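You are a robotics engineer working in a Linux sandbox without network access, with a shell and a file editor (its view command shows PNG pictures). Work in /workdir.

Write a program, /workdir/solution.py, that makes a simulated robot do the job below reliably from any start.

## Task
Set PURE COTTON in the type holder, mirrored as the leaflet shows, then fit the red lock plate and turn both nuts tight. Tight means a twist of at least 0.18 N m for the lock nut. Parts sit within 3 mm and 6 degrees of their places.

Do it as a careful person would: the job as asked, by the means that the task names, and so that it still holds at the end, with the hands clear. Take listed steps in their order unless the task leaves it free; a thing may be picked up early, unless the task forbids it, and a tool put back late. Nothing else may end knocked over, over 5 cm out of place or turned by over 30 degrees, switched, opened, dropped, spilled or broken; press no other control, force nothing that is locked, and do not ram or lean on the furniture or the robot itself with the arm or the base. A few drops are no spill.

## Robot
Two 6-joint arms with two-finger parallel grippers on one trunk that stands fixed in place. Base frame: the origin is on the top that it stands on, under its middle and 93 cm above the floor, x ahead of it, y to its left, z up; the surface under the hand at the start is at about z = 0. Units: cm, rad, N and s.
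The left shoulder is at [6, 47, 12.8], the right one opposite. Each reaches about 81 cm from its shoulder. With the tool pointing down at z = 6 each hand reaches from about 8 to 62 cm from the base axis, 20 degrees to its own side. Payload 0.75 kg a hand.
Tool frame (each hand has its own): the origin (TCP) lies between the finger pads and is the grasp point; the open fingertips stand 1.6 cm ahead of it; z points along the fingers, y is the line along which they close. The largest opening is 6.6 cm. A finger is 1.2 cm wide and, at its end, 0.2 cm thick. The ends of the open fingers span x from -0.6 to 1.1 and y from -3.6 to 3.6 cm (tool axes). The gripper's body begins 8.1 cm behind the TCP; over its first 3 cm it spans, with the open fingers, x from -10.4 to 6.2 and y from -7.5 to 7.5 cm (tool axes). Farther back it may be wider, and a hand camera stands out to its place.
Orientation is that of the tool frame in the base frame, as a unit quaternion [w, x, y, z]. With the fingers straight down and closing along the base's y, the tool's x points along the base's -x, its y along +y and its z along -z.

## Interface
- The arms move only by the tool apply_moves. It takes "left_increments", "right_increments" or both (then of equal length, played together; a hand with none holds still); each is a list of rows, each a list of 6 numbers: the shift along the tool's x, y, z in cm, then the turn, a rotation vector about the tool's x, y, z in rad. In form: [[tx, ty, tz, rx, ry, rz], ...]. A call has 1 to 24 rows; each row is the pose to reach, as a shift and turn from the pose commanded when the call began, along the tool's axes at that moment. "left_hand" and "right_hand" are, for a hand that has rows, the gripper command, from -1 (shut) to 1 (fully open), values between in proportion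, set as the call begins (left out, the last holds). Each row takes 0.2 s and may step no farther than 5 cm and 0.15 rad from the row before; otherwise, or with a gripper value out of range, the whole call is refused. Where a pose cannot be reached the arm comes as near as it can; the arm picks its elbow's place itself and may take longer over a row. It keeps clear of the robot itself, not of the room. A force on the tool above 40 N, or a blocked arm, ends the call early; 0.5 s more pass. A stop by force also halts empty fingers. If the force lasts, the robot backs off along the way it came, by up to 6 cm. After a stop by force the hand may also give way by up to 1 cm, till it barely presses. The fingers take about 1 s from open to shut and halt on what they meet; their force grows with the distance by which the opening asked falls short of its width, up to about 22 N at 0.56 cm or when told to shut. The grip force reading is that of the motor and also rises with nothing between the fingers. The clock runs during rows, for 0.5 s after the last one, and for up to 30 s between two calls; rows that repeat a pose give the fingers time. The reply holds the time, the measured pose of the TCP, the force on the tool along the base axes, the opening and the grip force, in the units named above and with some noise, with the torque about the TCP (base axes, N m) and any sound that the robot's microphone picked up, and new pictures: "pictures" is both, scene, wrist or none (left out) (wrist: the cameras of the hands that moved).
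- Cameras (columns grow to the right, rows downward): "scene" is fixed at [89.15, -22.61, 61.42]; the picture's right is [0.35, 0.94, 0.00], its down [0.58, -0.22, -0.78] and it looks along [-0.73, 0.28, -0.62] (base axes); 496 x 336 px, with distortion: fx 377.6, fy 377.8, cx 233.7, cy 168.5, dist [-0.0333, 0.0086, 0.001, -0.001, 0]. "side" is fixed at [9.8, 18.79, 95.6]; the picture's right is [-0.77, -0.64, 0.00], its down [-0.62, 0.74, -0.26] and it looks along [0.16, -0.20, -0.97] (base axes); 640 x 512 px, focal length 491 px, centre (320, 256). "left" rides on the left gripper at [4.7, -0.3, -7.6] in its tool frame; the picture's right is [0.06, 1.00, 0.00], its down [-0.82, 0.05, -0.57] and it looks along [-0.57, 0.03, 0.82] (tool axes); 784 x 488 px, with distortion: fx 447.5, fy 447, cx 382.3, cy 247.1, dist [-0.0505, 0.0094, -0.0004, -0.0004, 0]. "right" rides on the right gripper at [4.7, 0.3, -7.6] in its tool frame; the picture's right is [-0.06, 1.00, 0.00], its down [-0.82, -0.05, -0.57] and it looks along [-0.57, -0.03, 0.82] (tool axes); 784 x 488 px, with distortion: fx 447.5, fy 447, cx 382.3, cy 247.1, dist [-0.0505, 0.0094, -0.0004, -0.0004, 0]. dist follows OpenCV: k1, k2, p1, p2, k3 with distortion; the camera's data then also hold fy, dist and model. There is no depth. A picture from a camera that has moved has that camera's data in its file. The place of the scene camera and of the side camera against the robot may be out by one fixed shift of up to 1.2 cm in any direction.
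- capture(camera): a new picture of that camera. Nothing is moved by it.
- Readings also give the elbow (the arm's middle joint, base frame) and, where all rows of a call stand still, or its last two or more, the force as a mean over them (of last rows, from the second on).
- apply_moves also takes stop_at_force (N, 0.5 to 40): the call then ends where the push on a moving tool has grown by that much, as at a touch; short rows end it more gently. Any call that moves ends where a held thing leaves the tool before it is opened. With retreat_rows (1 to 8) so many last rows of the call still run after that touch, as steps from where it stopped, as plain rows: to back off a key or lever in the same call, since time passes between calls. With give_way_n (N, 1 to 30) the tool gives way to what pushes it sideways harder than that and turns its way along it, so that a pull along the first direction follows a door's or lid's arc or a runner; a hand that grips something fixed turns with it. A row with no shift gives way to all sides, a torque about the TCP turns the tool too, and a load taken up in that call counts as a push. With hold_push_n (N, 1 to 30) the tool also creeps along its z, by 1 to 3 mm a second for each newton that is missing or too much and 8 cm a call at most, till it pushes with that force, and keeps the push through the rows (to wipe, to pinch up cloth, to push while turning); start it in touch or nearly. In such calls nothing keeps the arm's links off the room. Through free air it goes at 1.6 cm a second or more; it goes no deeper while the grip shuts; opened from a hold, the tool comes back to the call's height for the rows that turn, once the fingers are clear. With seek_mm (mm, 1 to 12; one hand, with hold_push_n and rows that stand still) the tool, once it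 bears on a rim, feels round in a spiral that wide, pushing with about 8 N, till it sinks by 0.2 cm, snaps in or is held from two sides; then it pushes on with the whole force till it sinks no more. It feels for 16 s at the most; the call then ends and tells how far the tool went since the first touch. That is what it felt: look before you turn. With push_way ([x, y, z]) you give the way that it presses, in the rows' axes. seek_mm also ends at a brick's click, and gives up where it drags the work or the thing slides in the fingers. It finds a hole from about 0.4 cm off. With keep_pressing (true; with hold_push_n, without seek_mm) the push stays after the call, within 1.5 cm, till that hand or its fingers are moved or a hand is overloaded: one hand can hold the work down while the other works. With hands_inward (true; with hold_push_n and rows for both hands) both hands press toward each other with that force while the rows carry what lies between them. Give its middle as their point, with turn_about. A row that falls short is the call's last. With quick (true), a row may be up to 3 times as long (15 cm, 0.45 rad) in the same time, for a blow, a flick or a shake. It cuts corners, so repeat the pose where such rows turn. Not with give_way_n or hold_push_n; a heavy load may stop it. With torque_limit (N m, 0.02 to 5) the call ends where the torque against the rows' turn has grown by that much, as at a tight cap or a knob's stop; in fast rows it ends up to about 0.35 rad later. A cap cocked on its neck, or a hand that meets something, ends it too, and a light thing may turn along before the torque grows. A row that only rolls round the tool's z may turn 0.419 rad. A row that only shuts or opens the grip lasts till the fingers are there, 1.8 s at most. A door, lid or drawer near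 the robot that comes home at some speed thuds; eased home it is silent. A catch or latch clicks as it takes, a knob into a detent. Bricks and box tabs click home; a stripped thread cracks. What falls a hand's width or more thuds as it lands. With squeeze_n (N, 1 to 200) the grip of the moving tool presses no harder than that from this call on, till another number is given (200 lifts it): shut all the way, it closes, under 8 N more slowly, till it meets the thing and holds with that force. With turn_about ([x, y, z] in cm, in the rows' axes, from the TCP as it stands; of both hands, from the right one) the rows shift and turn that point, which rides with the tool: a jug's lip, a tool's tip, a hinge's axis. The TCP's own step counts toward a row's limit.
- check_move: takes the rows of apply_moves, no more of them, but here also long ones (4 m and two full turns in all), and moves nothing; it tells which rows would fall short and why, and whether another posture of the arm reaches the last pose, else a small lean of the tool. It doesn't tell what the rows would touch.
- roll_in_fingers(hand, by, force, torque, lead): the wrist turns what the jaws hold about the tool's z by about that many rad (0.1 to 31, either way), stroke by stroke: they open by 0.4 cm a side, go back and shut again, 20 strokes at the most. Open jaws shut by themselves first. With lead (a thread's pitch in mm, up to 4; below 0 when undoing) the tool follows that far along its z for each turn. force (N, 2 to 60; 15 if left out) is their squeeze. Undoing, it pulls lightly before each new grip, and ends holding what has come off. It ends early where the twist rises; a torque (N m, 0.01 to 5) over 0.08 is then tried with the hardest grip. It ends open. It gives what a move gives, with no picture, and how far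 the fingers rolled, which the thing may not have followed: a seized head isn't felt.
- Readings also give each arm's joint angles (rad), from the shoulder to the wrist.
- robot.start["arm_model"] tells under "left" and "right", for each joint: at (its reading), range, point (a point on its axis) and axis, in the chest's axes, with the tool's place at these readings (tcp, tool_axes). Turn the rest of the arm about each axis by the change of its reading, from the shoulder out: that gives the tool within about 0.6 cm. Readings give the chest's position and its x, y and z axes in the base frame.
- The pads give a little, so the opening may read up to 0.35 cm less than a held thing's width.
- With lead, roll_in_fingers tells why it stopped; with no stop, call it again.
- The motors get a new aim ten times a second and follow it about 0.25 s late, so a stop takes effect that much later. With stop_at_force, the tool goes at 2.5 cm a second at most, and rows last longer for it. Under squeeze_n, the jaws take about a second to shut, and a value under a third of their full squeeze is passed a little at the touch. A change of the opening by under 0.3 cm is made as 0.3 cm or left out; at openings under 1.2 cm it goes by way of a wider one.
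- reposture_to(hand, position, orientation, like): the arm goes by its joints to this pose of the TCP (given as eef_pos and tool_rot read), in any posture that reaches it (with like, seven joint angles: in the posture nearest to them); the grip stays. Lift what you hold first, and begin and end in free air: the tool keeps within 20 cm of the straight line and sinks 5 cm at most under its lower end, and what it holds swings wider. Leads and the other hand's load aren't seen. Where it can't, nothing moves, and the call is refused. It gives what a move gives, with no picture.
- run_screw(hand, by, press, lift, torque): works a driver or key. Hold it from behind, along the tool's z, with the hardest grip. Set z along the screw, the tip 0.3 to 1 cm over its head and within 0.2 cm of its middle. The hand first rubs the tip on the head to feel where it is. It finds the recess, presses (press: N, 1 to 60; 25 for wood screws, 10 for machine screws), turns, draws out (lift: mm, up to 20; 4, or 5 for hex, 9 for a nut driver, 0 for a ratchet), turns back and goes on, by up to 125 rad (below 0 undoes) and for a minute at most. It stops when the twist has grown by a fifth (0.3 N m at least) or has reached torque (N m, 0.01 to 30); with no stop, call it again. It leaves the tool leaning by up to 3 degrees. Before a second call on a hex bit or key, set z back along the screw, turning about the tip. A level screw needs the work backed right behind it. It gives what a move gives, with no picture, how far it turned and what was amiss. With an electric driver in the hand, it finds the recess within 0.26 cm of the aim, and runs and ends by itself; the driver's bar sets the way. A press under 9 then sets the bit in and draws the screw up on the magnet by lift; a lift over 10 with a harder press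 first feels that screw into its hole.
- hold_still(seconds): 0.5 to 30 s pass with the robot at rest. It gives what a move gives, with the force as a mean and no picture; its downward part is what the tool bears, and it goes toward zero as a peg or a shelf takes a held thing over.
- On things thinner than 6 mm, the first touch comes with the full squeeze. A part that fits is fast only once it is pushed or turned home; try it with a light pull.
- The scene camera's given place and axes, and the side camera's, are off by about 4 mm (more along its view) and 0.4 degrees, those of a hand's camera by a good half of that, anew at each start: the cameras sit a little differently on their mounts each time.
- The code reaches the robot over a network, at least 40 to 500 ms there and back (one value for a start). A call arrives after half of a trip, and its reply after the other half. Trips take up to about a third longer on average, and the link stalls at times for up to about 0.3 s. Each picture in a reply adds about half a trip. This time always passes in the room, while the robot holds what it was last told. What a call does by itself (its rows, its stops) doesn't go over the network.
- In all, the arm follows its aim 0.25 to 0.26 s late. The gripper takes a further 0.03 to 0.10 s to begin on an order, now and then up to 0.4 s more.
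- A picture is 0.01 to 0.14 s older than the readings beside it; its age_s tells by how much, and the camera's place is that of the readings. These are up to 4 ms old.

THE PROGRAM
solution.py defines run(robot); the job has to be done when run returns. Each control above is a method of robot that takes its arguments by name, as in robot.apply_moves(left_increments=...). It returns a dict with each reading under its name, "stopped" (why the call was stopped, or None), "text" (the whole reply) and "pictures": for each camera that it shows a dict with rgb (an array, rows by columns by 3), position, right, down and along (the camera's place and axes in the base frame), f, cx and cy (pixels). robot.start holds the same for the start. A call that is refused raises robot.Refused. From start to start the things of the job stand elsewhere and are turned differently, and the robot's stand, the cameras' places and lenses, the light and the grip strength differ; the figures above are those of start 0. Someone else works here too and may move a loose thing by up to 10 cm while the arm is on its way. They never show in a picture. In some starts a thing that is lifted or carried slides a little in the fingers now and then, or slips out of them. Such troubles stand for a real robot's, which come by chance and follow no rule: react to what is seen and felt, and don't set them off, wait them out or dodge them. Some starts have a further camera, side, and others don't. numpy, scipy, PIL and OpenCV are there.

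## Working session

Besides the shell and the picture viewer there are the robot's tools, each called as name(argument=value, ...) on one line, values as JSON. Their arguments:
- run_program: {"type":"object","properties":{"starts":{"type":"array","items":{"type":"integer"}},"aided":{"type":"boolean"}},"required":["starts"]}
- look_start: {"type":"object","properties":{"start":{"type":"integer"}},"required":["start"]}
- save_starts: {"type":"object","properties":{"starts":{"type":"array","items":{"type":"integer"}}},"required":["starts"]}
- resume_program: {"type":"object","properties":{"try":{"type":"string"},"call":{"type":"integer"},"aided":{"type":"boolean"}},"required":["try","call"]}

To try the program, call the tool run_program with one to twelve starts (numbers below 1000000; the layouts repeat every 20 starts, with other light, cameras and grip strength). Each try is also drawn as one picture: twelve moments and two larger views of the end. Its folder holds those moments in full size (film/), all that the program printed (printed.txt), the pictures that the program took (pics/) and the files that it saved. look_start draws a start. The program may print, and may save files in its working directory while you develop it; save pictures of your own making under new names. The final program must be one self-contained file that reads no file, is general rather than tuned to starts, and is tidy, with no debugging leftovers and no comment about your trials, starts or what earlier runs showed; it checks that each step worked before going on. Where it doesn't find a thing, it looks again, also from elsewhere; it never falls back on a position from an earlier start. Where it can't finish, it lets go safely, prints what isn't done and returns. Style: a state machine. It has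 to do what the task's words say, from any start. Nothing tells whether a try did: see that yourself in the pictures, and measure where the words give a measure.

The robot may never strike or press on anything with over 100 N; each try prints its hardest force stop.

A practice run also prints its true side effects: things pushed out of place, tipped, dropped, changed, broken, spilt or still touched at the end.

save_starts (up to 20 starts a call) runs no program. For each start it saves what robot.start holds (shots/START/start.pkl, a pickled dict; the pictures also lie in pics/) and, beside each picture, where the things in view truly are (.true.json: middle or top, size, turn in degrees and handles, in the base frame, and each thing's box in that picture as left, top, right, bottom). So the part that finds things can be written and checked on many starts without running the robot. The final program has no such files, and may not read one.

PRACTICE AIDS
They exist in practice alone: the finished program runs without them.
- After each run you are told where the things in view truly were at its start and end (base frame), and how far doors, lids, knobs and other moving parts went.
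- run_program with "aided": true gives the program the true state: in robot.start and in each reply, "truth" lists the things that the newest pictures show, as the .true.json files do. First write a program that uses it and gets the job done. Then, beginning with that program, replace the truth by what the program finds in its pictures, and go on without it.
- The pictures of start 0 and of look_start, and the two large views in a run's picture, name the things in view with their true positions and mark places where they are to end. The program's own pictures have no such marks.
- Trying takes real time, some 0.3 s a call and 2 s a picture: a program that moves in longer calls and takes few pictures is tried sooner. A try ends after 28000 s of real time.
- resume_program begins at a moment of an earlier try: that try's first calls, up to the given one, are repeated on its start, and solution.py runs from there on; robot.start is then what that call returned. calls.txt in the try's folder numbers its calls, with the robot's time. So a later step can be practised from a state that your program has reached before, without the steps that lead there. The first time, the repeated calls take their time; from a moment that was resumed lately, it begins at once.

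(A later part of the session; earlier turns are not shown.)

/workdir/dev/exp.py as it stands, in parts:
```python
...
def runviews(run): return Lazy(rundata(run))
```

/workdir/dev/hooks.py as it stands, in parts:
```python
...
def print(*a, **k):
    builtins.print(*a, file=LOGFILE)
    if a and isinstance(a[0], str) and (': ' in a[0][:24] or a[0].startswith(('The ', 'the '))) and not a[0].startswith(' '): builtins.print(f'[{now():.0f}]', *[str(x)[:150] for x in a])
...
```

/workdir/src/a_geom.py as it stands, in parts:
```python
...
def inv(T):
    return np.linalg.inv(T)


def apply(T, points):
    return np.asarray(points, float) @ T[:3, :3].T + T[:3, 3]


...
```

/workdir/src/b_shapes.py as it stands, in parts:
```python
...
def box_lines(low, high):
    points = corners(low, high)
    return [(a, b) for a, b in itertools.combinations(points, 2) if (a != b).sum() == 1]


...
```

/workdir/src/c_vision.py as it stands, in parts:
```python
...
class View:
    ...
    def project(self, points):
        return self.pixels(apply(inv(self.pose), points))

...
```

View /workdir/runs/025_start139/film.png

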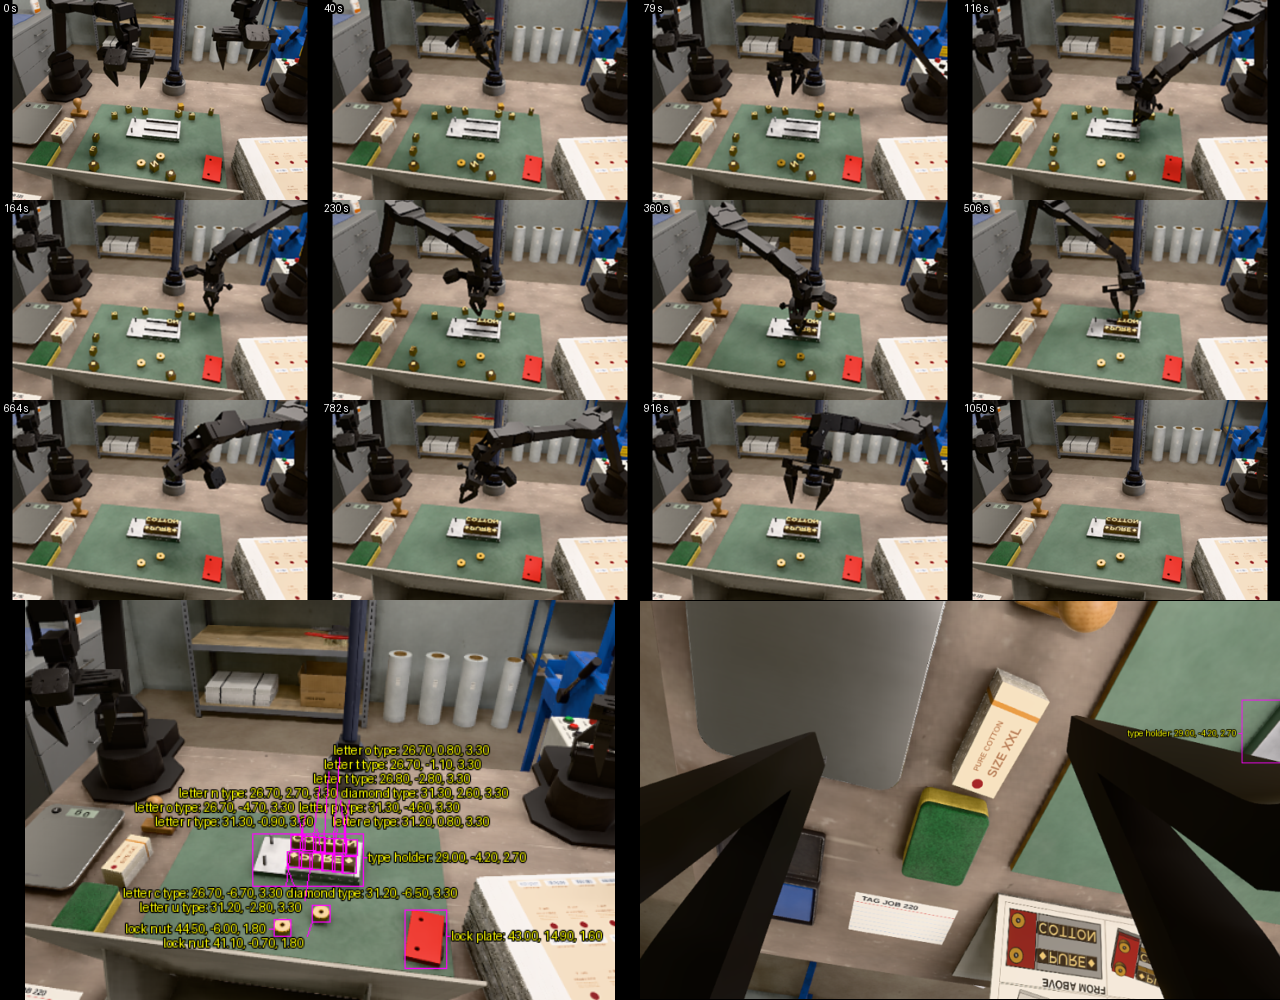

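```bash
cd /workdir/dev; sed -n 70,120p exp.py; cat ../src/b_shapes.py; (time python3 t22.py) 2>&1 | tail -25
```

```text
def st(a,tag,target=None,r=None):
    T=a.tool; s=f"{tag} t={a.link.reading['time']:.1f} F={a.read('contact_force')} gap={a.gap} gf={a.read('grip_force')} lag={(a.read_pose()[:3,3]-a.command[:3,3])}"
    if target is not None: s+=f" err={T[:3,3]-target[:3,3]} {rotvec(T[:3,:3]@target[:3,:3].T)/DEG}"
    print(s,a.link.reading.get('stopped') or '')
def refine(v,k,T,spread,reach=24,cover=()):
    b=Body(k.shape,T,spread); best=None
    for g in camera_guesses(v,[b],reach,keep=3,cover=cover):
        M=v.pose@inv(g)@T; bb=Body(k.shape,pose(T[:3,:3],np.r_[M[:2,3],T[2,3]]),spread); fit(v,[bb],None,(6,4,3,2),cover=cover)
        if best is None or bb.score>best.score: best=bb
    return best
def mkview(d):
    v=View.__new__(View); v.d=d; v.K=d['K']; v.focal=np.array([v.K[0,0],v.K[1,1]]); v.rgb=cv2.imdecode(d['jpg'],1); v.size=np.array(v.rgb.shape[1::-1])
    v.pose=d['pose']; v.clear=np.unpackbits(d['clear'])[:v.rgb.shape[0]*v.rgb.shape[1]].reshape(v.rgb.shape[:2])>0
    v.tone=np.sqrt(v.rgb.astype(np.float32)+12); v._strength=None; v.sort_colours(); return v
def rundata(run):
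    import glob
    return pickle.load(open(sorted(glob.glob(f'/workdir/runs/{run}'))[0]+'/views.pkl','rb'))
class Lazy:
    def __init__(s,D): s.D=D; s.c={}
    def __len__(s): return len(s.D)
    def __getitem__(s,i):
        if i>=len(s.D): raise IndexError
        if i not in s.c:
            if len(s.c)>90: s.c.clear()
            s.c[i]=mkview(s.D[i])
        return s.c[i]
def runviews(run): return Lazy(rundata(run))
# ---------------------------------------------------------------- the parts and the hand

class Shape:
    """Edge points with their directions, solid boxes that hide them, and upright round posts."""

    def __init__(self, lines=(), boxes=(), rings=(), posts=(), cover=None, spacing=0.25):
        self.boxes, self.posts = list(boxes), list(posts)
        self.cover = self.boxes if cover is None else cover
        points, tangents = [np.zeros((0, 3))], [np.zeros((0, 3))]
        for a, b in lines:
            a, b = np.array(a, float), np.array(b, float)
            count = max(1, int(round(norm(b - a) / spacing)))
            points.append(a + np.outer((np.arange(count) + 0.7) / (count + 0.4), b - a))
            tangents.append(np.tile(unit(b - a), (count, 1)))
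        for centre, radius, count in rings:
            angles = np.arange(count) * 2 * np.pi / count
            points.append(centre + radius * np.c_[np.cos(angles), np.sin(angles), 0 * angles])
            tangents.append(np.c_[-np.sin(angles), np.cos(angles), 0 * angles])
        self.points, self.tangents = np.vstack(points), np.vstack(tangents)

    def outline(self, eye):
        points, tangents = [self.points], [self.tangents]
        for x, y, radius, low, high in self.posts:
            to_eye = (eye - (x, y, 0)) * (1, 1, 0)
            if norm(to_eye) > 1.3 * radius:
                angle = np.arccos(radius / norm(to_eye))
                for side in (-1, 1):
                    foot = (x, y, 0) + rot(Z * side * angle) @ unit(to_eye) * radius
                    points.append(foot + np.outer(np.linspace(low, high, 6), Z))
                    tangents.append(np.tile(Z, (6, 1)))
        return np.vstack(points), np.vstack(tangents)


def box_lines(low, high):
    points = corners(low, high)
    return [(a, b) for a, b in itertools.combinations(points, 2) if (a != b).sum() == 1]


def holder_shape(whole, wall=1.96, wall_back=-8.8, outer=4.49):
    """The holder with all its edges, or only with the crosswise ones, which tell its ends apart."""
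    length, width = HOLDER_SIZE / 2
    lines = [((x, -outer, wall), (x, outer, wall)) for x in (wall_back, WALL_X)]
    lines += [((RAIL_END, -1.06, z), (RAIL_END, 1.06, z)) for z in (FLOOR, RAIL)]
    boxes = [((-length, -width, 0), (length, width, FLOOR)), ((wall_back, -outer, 0), (WALL_X, outer, wall)),
             ((WALL_X, -1.06, 0), (RAIL_END, 1.06, RAIL)),
             ((WALL_X, 3.45, 0), (RAIL_END, outer, RAIL)), ((WALL_X, -outer, 0), (RAIL_END, -3.45, RAIL))]
    for s in (1, -1):
        lines += [((s * length, -width, z), (s * length, width, z)) for z in (0, FLOOR)]
        lines += [((-length, s * width, z), (length, s * width, z)) for z in (0, FLOOR)]
        lines += [((WALL_X, s * y, z), (RAIL_END, s * y, z))
                  for y, z in ((outer, RAIL), (3.455, RAIL), (1.06, RAIL), (3.41, FLOOR), (1.1, FLOOR))]
        lines += [((RAIL_END, s * y, FLOOR), (RAIL_END, s * y, RAIL)) for y in (3.45, 1.06)]
        lines += [((RAIL_END, s * 3.45, z), (RAIL_END, s * outer, z)) for z in (FLOOR, RAIL)]
        lines += [((WALL_X, s * 1.1, FLOOR), (WALL_X, s * 3.41, FLOOR))]
    lines = [(a, b) for a, b in lines if whole or a[0] == b[0]]
    return Shape(lines, boxes, posts=[(STUD_X, s * STUD_Y, 0.285, FLOOR + 0.5, 2.9) for s in (1, -1)], spacing=0.35)


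def arc(x, y, half_width, half_height, first, last):
    angles = np.linspace(first, last, 25) * DEG
    return list(zip(x + half_width * np.cos(angles), y + half_height * np.sin(angles)))


def glyph_picture(strokes, per_cm):
    """A type's face, 3 cm square with y running down the rows: 1 on the raised strokes, 0 elsewhere."""
    picture = np.zeros((300, 300), np.uint8)
    for line in strokes:
        line = np.array(line, float)
        side = unit(np.gradient(line, axis=0))[:, ::-1] * (0.145, -0.145)
        for quad in np.stack([line[:-1] + side[:-1], line[1:] + side[1:], line[1:] - side[1:], line[:-1] - side[:-1]], 1):
            cv2.fillConvexPoly(picture, np.int32(np.round(quad * 1600 + 149.5 * 16)), 1, cv2.LINE_8, 4)
    picture[:60] = picture[240:] = 0
    return cv2.resize(picture.astype(np.float32), (3 * per_cm,) * 2, interpolation=cv2.INTER_AREA)


class Kind:
    """What is known about one sort of part. Its frame lies in the middle of its foot.

    It looks the same after a turn by `period`, and nearly so after one by any of `alike` degrees. The
    fingers may close along any of `closings`, but only along the first `fitting` of them to put it in its
    place; their tips go `depth` beyond its middle.
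    """

    def __init__(self, name, size, shape, hull, closings, fitting=1, depth=0., period=2 * np.pi, alike=()):
        self.name, self.size, self.shape, self.hull = name, np.array(size), shape, hull
        self.closings, self.fitting, self.depth, self.period = closings, fitting, depth, period
        self.middle = self.size * (0, 0, 0.5)
        self.turns = [pose(rot(Z * angle)) for angle in np.arange(0, 2 * np.pi - 0.01, period)]
        self.alike = [pose(rot(Z * angle * DEG)) for angle in alike]


def block_kind(size):
    """A type whose face has not been seen."""
    low, high = np.multiply(size, (-0.5, -0.5, 0)), np.multiply(size, (0.5, 0.5, 1))
    return Kind('type', size, Shape(box_lines(low, high), [(low, high)], spacing=0.2), corners(low, high), [X, Y, Z], 0)


def type_kind(name, width, strokes, period=2 * np.pi, alike=()):
    low, high = (-width / 2, -TYPE_BODY / 2, 0), (width / 2, TYPE_BODY / 2, TYPE_SHOULDER)
    lines, hull = box_lines(low, high), [corners(low, high)]
    for contour in cv2.findContours(glyph_picture(strokes, 100).astype(np.uint8), cv2.RETR_LIST, cv2.CHAIN_APPROX_NONE)[0]:
        points = (cv2.approxPolyDP(contour, 1.5, True)[:, 0] - 149.5) / 100
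        points = np.c_[points, np.full(len(points), TYPE_HEIGHT)]
        lines += [(a, b) for a, b in zip(points, np.roll(points, 1, 0)) if norm(a - b) > 0.1]
        hull.append(points)
    shape = Shape(lines, [(low, high)], spacing=0.2)
    kind = Kind(name, (width, TYPE_BODY, TYPE_HEIGHT), shape, np.vstack(hull), [Y, X, Z], period=period, alike=alike)
    kind.glyph = glyph_picture(strokes, 40)
    return kind


def plate_kind(half_width=2.45, half_length=4.5, height=0.9, pad=2.75):
    box = (-half_width, -half_length, 0), (half_width, half_length, height)
    lines = box_lines(*box) + [((-pad, s * 1.25, 0.85), (-pad, s * 3.25, 0.85)) for s in (1, -1)]
    holes = [((PLATE_HOLE_X, s * STUD_Y, height), 0.36, 16) for s in (1, -1)]
    size = 2 * half_width, 2 * half_length, height
    return Kind('lock plate', size, Shape(lines, [box], holes), corners(*box), [X], depth=0.1, alike=[180])


def nut_kind(radius=1.24, height=1.3, collar=0.89, collar_height=0.33):
    body, foot = ([((-x, -y, low), (x, y, height)) for x, y in arc(0, 0, r - 0.04, r - 0.04, 0, 90)[2::4]]
                  for r, low in ((radius, collar_height), (collar, 0)))
    rings = [(Z * height, radius - 0.03, 40), (Z * collar_height, radius, 40), (Z * height, 0.37, 16), (Z * 0, collar, 28)]
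    shape = Shape([], body + foot[1::3], rings, [(0, 0, radius, collar_height + 0.1, height - 0.25)], body)
    hull = np.array([(x, y, z) for r, z in ((collar, 0), (radius, collar_height), (radius, height - 0.04)) for x, y in arc(0, 0, r, r, 0, 360)])
    closings = [rot(Z * angle * DEG) @ X for angle in range(0, 180, 20)]
    return Kind('lock nut', (2.5, 2.5, height), shape, hull, closings, len(closings), 0.25, 30 * DEG)


MAT_TOP, MAT_SIZE = 1.12, np.array([33., 46.])
TYPE_BODY, TYPE_SHOULDER, TYPE_HEIGHT, PLATE_HOLE_X = 2.2, 2.12, 2.3, 0.9

# The holder's x runs from its end wall to its studs; heights count from its underside.
FLOOR, RAIL, WALL_X, RAIL_END, ROW_Y = 1.0, 1.9, -8.0, 3.32, 2.257
STUD_X, STUD_Y, STUD_TOP = 7.2, 2.8, 3.1
HOLDER_SIZE = np.array([17.76, 9.2])
HOLDER, HOLDER_ENDS = holder_shape(True), holder_shape(False)
PLATE, NUT, BLOCK = plate_kind(), nut_kind(), block_kind((2.05, 2.05, 2.15))

# The mirrored glyphs, as the middle lines of their strokes.
TYPES = {kind.name: kind for kind in [
    type_kind('diamond', 2.1, [[(-0.355 + d, 0.36 + d), (0.355 + d, -0.36 + d)] for d in (-0.255, -0.085, 0.085, 0.255)], np.pi, [90]),
    type_kind('E', 1.6, [[(0.5, -0.9), (0.5, 0.9)], [(-0.65, 0.75), (0.5, 0.75)], [(-0.52, 0), (0.5, 0)],
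                         [(-0.65, -0.75), (0.5, -0.75)]]),
    type_kind('R', 1.8, [[(0.6, -0.9), (0.6, 0.9)], [(0.6, 0.75)] + arc(-0.22, 0.365, 0.385, 0.385, 90, 270) + [(0.6, -0.02)],
                         [(0.03, -0.05), (-0.68, -1.0)]]),
    type_kind('U', 2.0, [[(-0.69, 0.9)] + arc(0, -0.15, 0.69, 0.6, 180, 360) + [(0.69, 0.9)]]),
    type_kind('P', 1.7, [[(0.55, -0.9), (0.55, 0.9)], [(0.55, 0.75)] + arc(-0.13, 0.33, 0.42, 0.42, 90, 270) + [(0.55, -0.09)]]),
    type_kind('N', 1.9, [[(-0.65, -0.9), (-0.65, 0.9)], [(0.65, -0.9), (0.65, 0.9)], [(-0.63, -0.87), (0.63, 0.87)]], np.pi),
    type_kind('O', 2.0, [arc(0, 0, 0.73, 0.75, -10, 190), arc(0, 0, 0.73, 0.75, 170, 370)], np.pi, range(15, 180, 15)),
    type_kind('T', 1.7, [[(-0.7, 0.75), (0.7, 0.75)], [(0, -0.9), (0, 0.75)]]),
    type_kind('C', 1.8, [arc(-0.06, 0, 0.69, 0.75, -135, 135)])]}

# Each row from the holder's end wall toward the studs, and the side of the holder that it is on.
ROWS = [(['diamond', 'E', 'R', 'U', 'P', 'diamond'], 1), (list('NOTTOC'), -1)]

# In the tool frame. A finger's y is counted outward from its pad.
TIP = np.array([0.3, 0, 1.62])
CAMERA_MOUNT = {'left': twist_to_pose([4.7, -0.3, -7.6, -0.4902, -0.4608, 1.4595]),
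                'right': twist_to_pose([4.7, 0.3, -7.6, -0.4685, -0.4977, 1.5744])}
FINGER_EDGES = np.array([[(0.88, 0.31, 1.38), (1.42, 1.43, -1.3)], [(0.55, 0, 1.63), (-0.05, 0, 1.57)],
                         [(-0.34, 0.04, 1.05), (-2.12, 0.52, -4)]])
FINGER_SOLIDS = [np.array([(0.85, 0, 1.65), (0.85, 0.25, 1.6), (-0.22, 0, 1.6), (1.88, 2.35, -3.5), (1.9, 0.25, -3.5),
                           (-2.3, 0.55, -4.6), (-2.3, 3, -4.6), (1.5, 0.4, -5.5)]),
                 corners((0, 0.7, -6), (2.2, 3.7, -4.05))]
# Points on the fingers, and on the side of the hand's body that faces the work.
FINGER_POINTS = np.array([np.add(tip, t * np.subtract(root, tip)) for t in (0, 0.1, 0.22, 0.4, 0.6, 0.8, 1) for tip, root in [
    ((0.85, 0, 1.62), (1.9, 0.25, -3.5)), ((0.85, 0.25, 1.62), (1.9, 2.35, -3.5)),
    ((-0.25, 0, 1.62), (-2.1, 0.5, -3.5)), ((-0.25, 0.25, 1.62), (-2.1, 2.5, -3.5))]])
BODY_POINTS = np.vstack([grid((-2.2, 0, 2.2), (-5.5, -2.8, 2.8, 5.5), [-4.2]), grid((-2, 2), np.linspace(-7.5, 7.5, 7), [-7.1]),
                         grid((4.4, 6.4), (-1.5, 1.5), [-7]), grid((-10.4,), (-2.5, 0, 2.5), (-9.5, -13)),
                         grid((-7.6,), (-2.5, 0, 2.5), [-8.7]), grid((-4.8,), (-2.5, 0, 2.5), [-7.9]),
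                         grid((-4, 4), (-4, 4), (-12, -20))])


def on_fingers(points, gap):
    """Points of one finger as they stand on both at this opening."""
    return [(np.asarray(points) + (0, gap / 2, 0)) * (1, side, 1) for side in (1, -1)]


0 3s d:putl30/40:r0 E:r0 R:putl20/20:putl30/40:r0 U:r0 P:putl0/0:l0 d:r0 N:r20 O:l20 T:r0 T:l20 O:r0 C:r0 plate:l10 nut:r0 nut:r0
1 2s d:l10 E:r20 R:putr30/40:l0 U:r10 P:r0 d:l10 N:l10 O:r10 T:putr30/30:l0 T:l0 O:r0 C:l0 plate:r20 nut:r0 nut:r0
2 2s d:r0 E:r0 R:r0 U:r0 P:l30 d:r0 N:r10 O:l0 T:r10 T:r0 O:r0 C:l0 plate:l0 nut:l0 nut:l10
3 2s d:r30 E:l10 R:r20 U:r20 P:r10 d:r10 N:r40 O:l0 T:putr30/40:l0 T:putl30/40:l0 O:l30 C:l20 plate:l0 nut:r0 nut:putr22/29:l0
4 2s d:l0 E:putr0/0:putr30/40:l0 R:l0 U:r10 P:r0 d:r0 N:r20 O:l10 T:l0 T:l0 O:r0 C:r0 plate:putl19/0:l20 nut:r0 nut:r0
5 2s d:putl20/20:l0 E:r0 R:l0 U:r0 P:l10 d:r0 N:r0 O:putl30/40:r0 T:r0 T:l0 O:l0 C:l10 plate:r10 nut:l20 nut:r10
6 3s d:l10 E:r10 R:l20 U:r0 P:putr30/30:putl30/40:r0 d:r0 N:putr30/40:l0 O:l10 T:r0 T:l20 O:r20 C:r0 plate:putl0/0:r0 nut:putl10/10:r0 nut:putl10/10:r0
7 3s d:l0 E:putr0/0:putl30/40:r0 R:putl40/40:l0 U:r0 P:l10 d:r0 N:r0 O:r0 T:r0 T:l10 O:l0 C:putl0/0:l10 plate:r20 nut:r0 nut:r10
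8 3s d:r0 E:r10 R:l0 U:putl30/40:l0 P:r0 d:putr40/40:r0 N:r0 O:l0 T:r0 T:l10 O:putr30/30:putl30/40:r0 C:putl30/40:r0 plate:r10 nut:r0 nut:r0
9 3s d:l0 E:l0 R:putl20/20:putl30/40:l0 U:r10 P:putl30/40:l0 d:r0 N:l0 O:l0 T:r10 T:putr30/30:l0 O:r0 C:l0 plate:l30 nut:l20 nut:r0
10 2s d:r0 E:r0 R:l0 U:r0 P:l10 d:r0 N:r0 O:l0 T:r0 T:l0 O:r0 C:l10 plate:r10 nut:r0 nut:r0
11 3s d:l0 E:putr0/0:l0 R:l10 U:putr20/20:putl40/40:l0 P:r0 d:r0 N:putr20/20:putr30/40:l0 O:r0 T:r0 T:l20 O:r0 C:l0 plate:putl10/10:r20 nut:l10 nut:l10
12 2s d:l0 E:r20 R:l0 U:r10 P:r0 d:r0 N:l40 O:putl30/40:l0 T:r10 T:l0 O:r0 C:l0 plate:putl0/0:l30 nut:l20 nut:r0
13 2s d:l0 E:r0 R:r10 U:r0 P:r0 d:putr10/10:putl30/40:l0 N:r10 O:l10 T:r0 T:l0 O:r0 C:l10 plate:r20 nut:r0 nut:l20
14 2s d:putl30/40:r0 E:r0 R:putl40/40:r0 U:l0 P:r20 d:r0 N:putr10/10:putr30/40:r0 O:l0 T:r0 T:l0 O:r10 C:l10 plate:r10 nut:l10 nut:l20
15 2s d:l20 E:r0 R:l0 U:l0 P:r0 d:r0 N:r0 O:l0 T:r0 T:l0 O:r0 C:putl40/40:r0 plate:r20 nut:r0 nut:r0
16 2s d:l0 E:l0 R:r20 U:r10 P:l0 d:r0 N:putr30/40:l0 O:l0 T:r10 T:l10 O:r0 C:l0 plate:l30 nut:l20 nut:r10
17 3s d:r0 E:l0 R:l0 U:putr0/0:putl30/40:l0 P:putl30/40:l0 d:r0 N:r0 O:l0 T:putr0/0:putl30/40:l0 T:l0 O:l0 C:l0 plate:l10 nut:r20 nut:r0
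18 3s d:l20 E:r0 R:putl30/40:r0 U:r0 P:putr30/40:r0 d:r0 N:r0 O:r0 T:r30 T:l20 O:r0 C:putl0/0:l10 plate:l10 nut:l0 nut:l0
19 2s d:r20 E:r0 R:r0 U:r0 P:r0 d:r10 N:l20 O:putr0/0:putr30/40:l0 T:r0 T:l0 O:r0 C:r0 plate:FAIL(0) nut:r0 nut:r0

real	0m52.457s
user	0m48.127s
sys	0m4.459s
```

```bash
cd /workdir/dev; cat > t53.py <<'EOF'
from exp import *
V=runviews('025_start139')
# views that see the stack corner
P=np.array([40,22,10.])
for i in range(len(V)):
    d=V.D[i]; c=apply(inv(d['pose']),P)
    if c[2]>5:
        px=d['K']@c/c[2]
        if 50<px[0]<730 and 30<px[1]<400: print(i,d['side'],d['state'],px[:2].round(),d['pose'][:3,3])
EOF
python3 t53.py; python3 - <<'EOF'
import cv2,numpy as np,glob,os
ims=[]
for s in range(20):
    p=f'/workdir/shots/{s}/pics/000_scene.png'
    ims.append(cv2.imread(p)[120:,230:])
cv2.imwrite('/workdir/view/a.png',np.vstack([np.hstack(ims[i:i+5]) for i in range(0,20,5)]))
EOF
```

```text
8 right survey [569.  89.] [23.54  8.16 27.94]
19 left survey [634. 305.] [32.88  5.77 29.89]
100 right survey [ 98. 232.] [35.69  3.48 27.99]
106 left survey [321. 366.] [27.88 27.33 26.21]
136 left survey [330. 398.] [32.88 22.47 26.82]
156 right survey [278. 108.] [36.31  6.44 29.27]
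181 left survey [261. 341.] [47.38 10.65 30.62]
187 right survey [698. 233.] [23.81  9.41 29.97]
198 right survey [ 99. 171.] [37.59  2.45 28.03]
206 left survey [151. 156.] [45.99 14.59 28.48]
```

View /workdir/view/a.png

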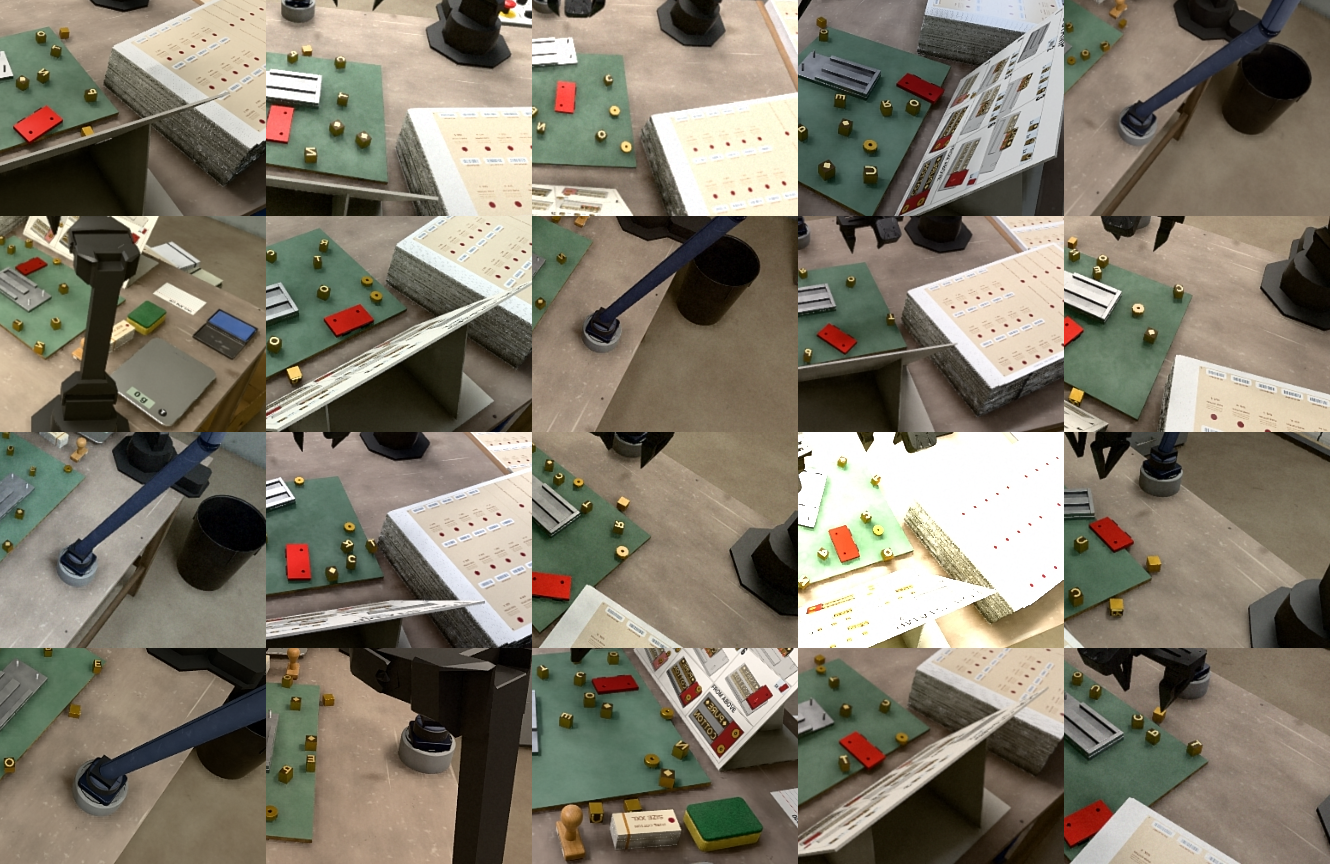

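```bash
cd /workdir/dev; cat > t53.py <<'EOF'
from exp import *
V=runviews('025_start139')
ims=[]
for i in (19,106,181,156,198,206):
    v=V[i]; im=v.rgb[:,:,::-1].copy()
    m=v.d['mat']
    for (a,b) in box_lines((16.5-11,23+2.2,0),(40,50,10.5)):
        pts=v.project(apply(m,np.linspace(a,b,40)))
        c=apply(inv(v.pose),apply(m,np.linspace(a,b,40)))
        for p,cc in zip(pts,c):
            if cc[2]>3 and abs(p).max()<2000: cv2.circle(im,tuple(np.int32(p)),1,(255,0,255),-1)
    cv2.putText(im,str(i),(10,30),0,1,(0,255,255),2)
    ims.append(im)
cv2.imwrite('/workdir/view/a.png',np.vstack([np.hstack(ims[i:i+2]) for i in range(0,6,2)]))
EOF
python3 t53.py
```

```text
(no output)
```

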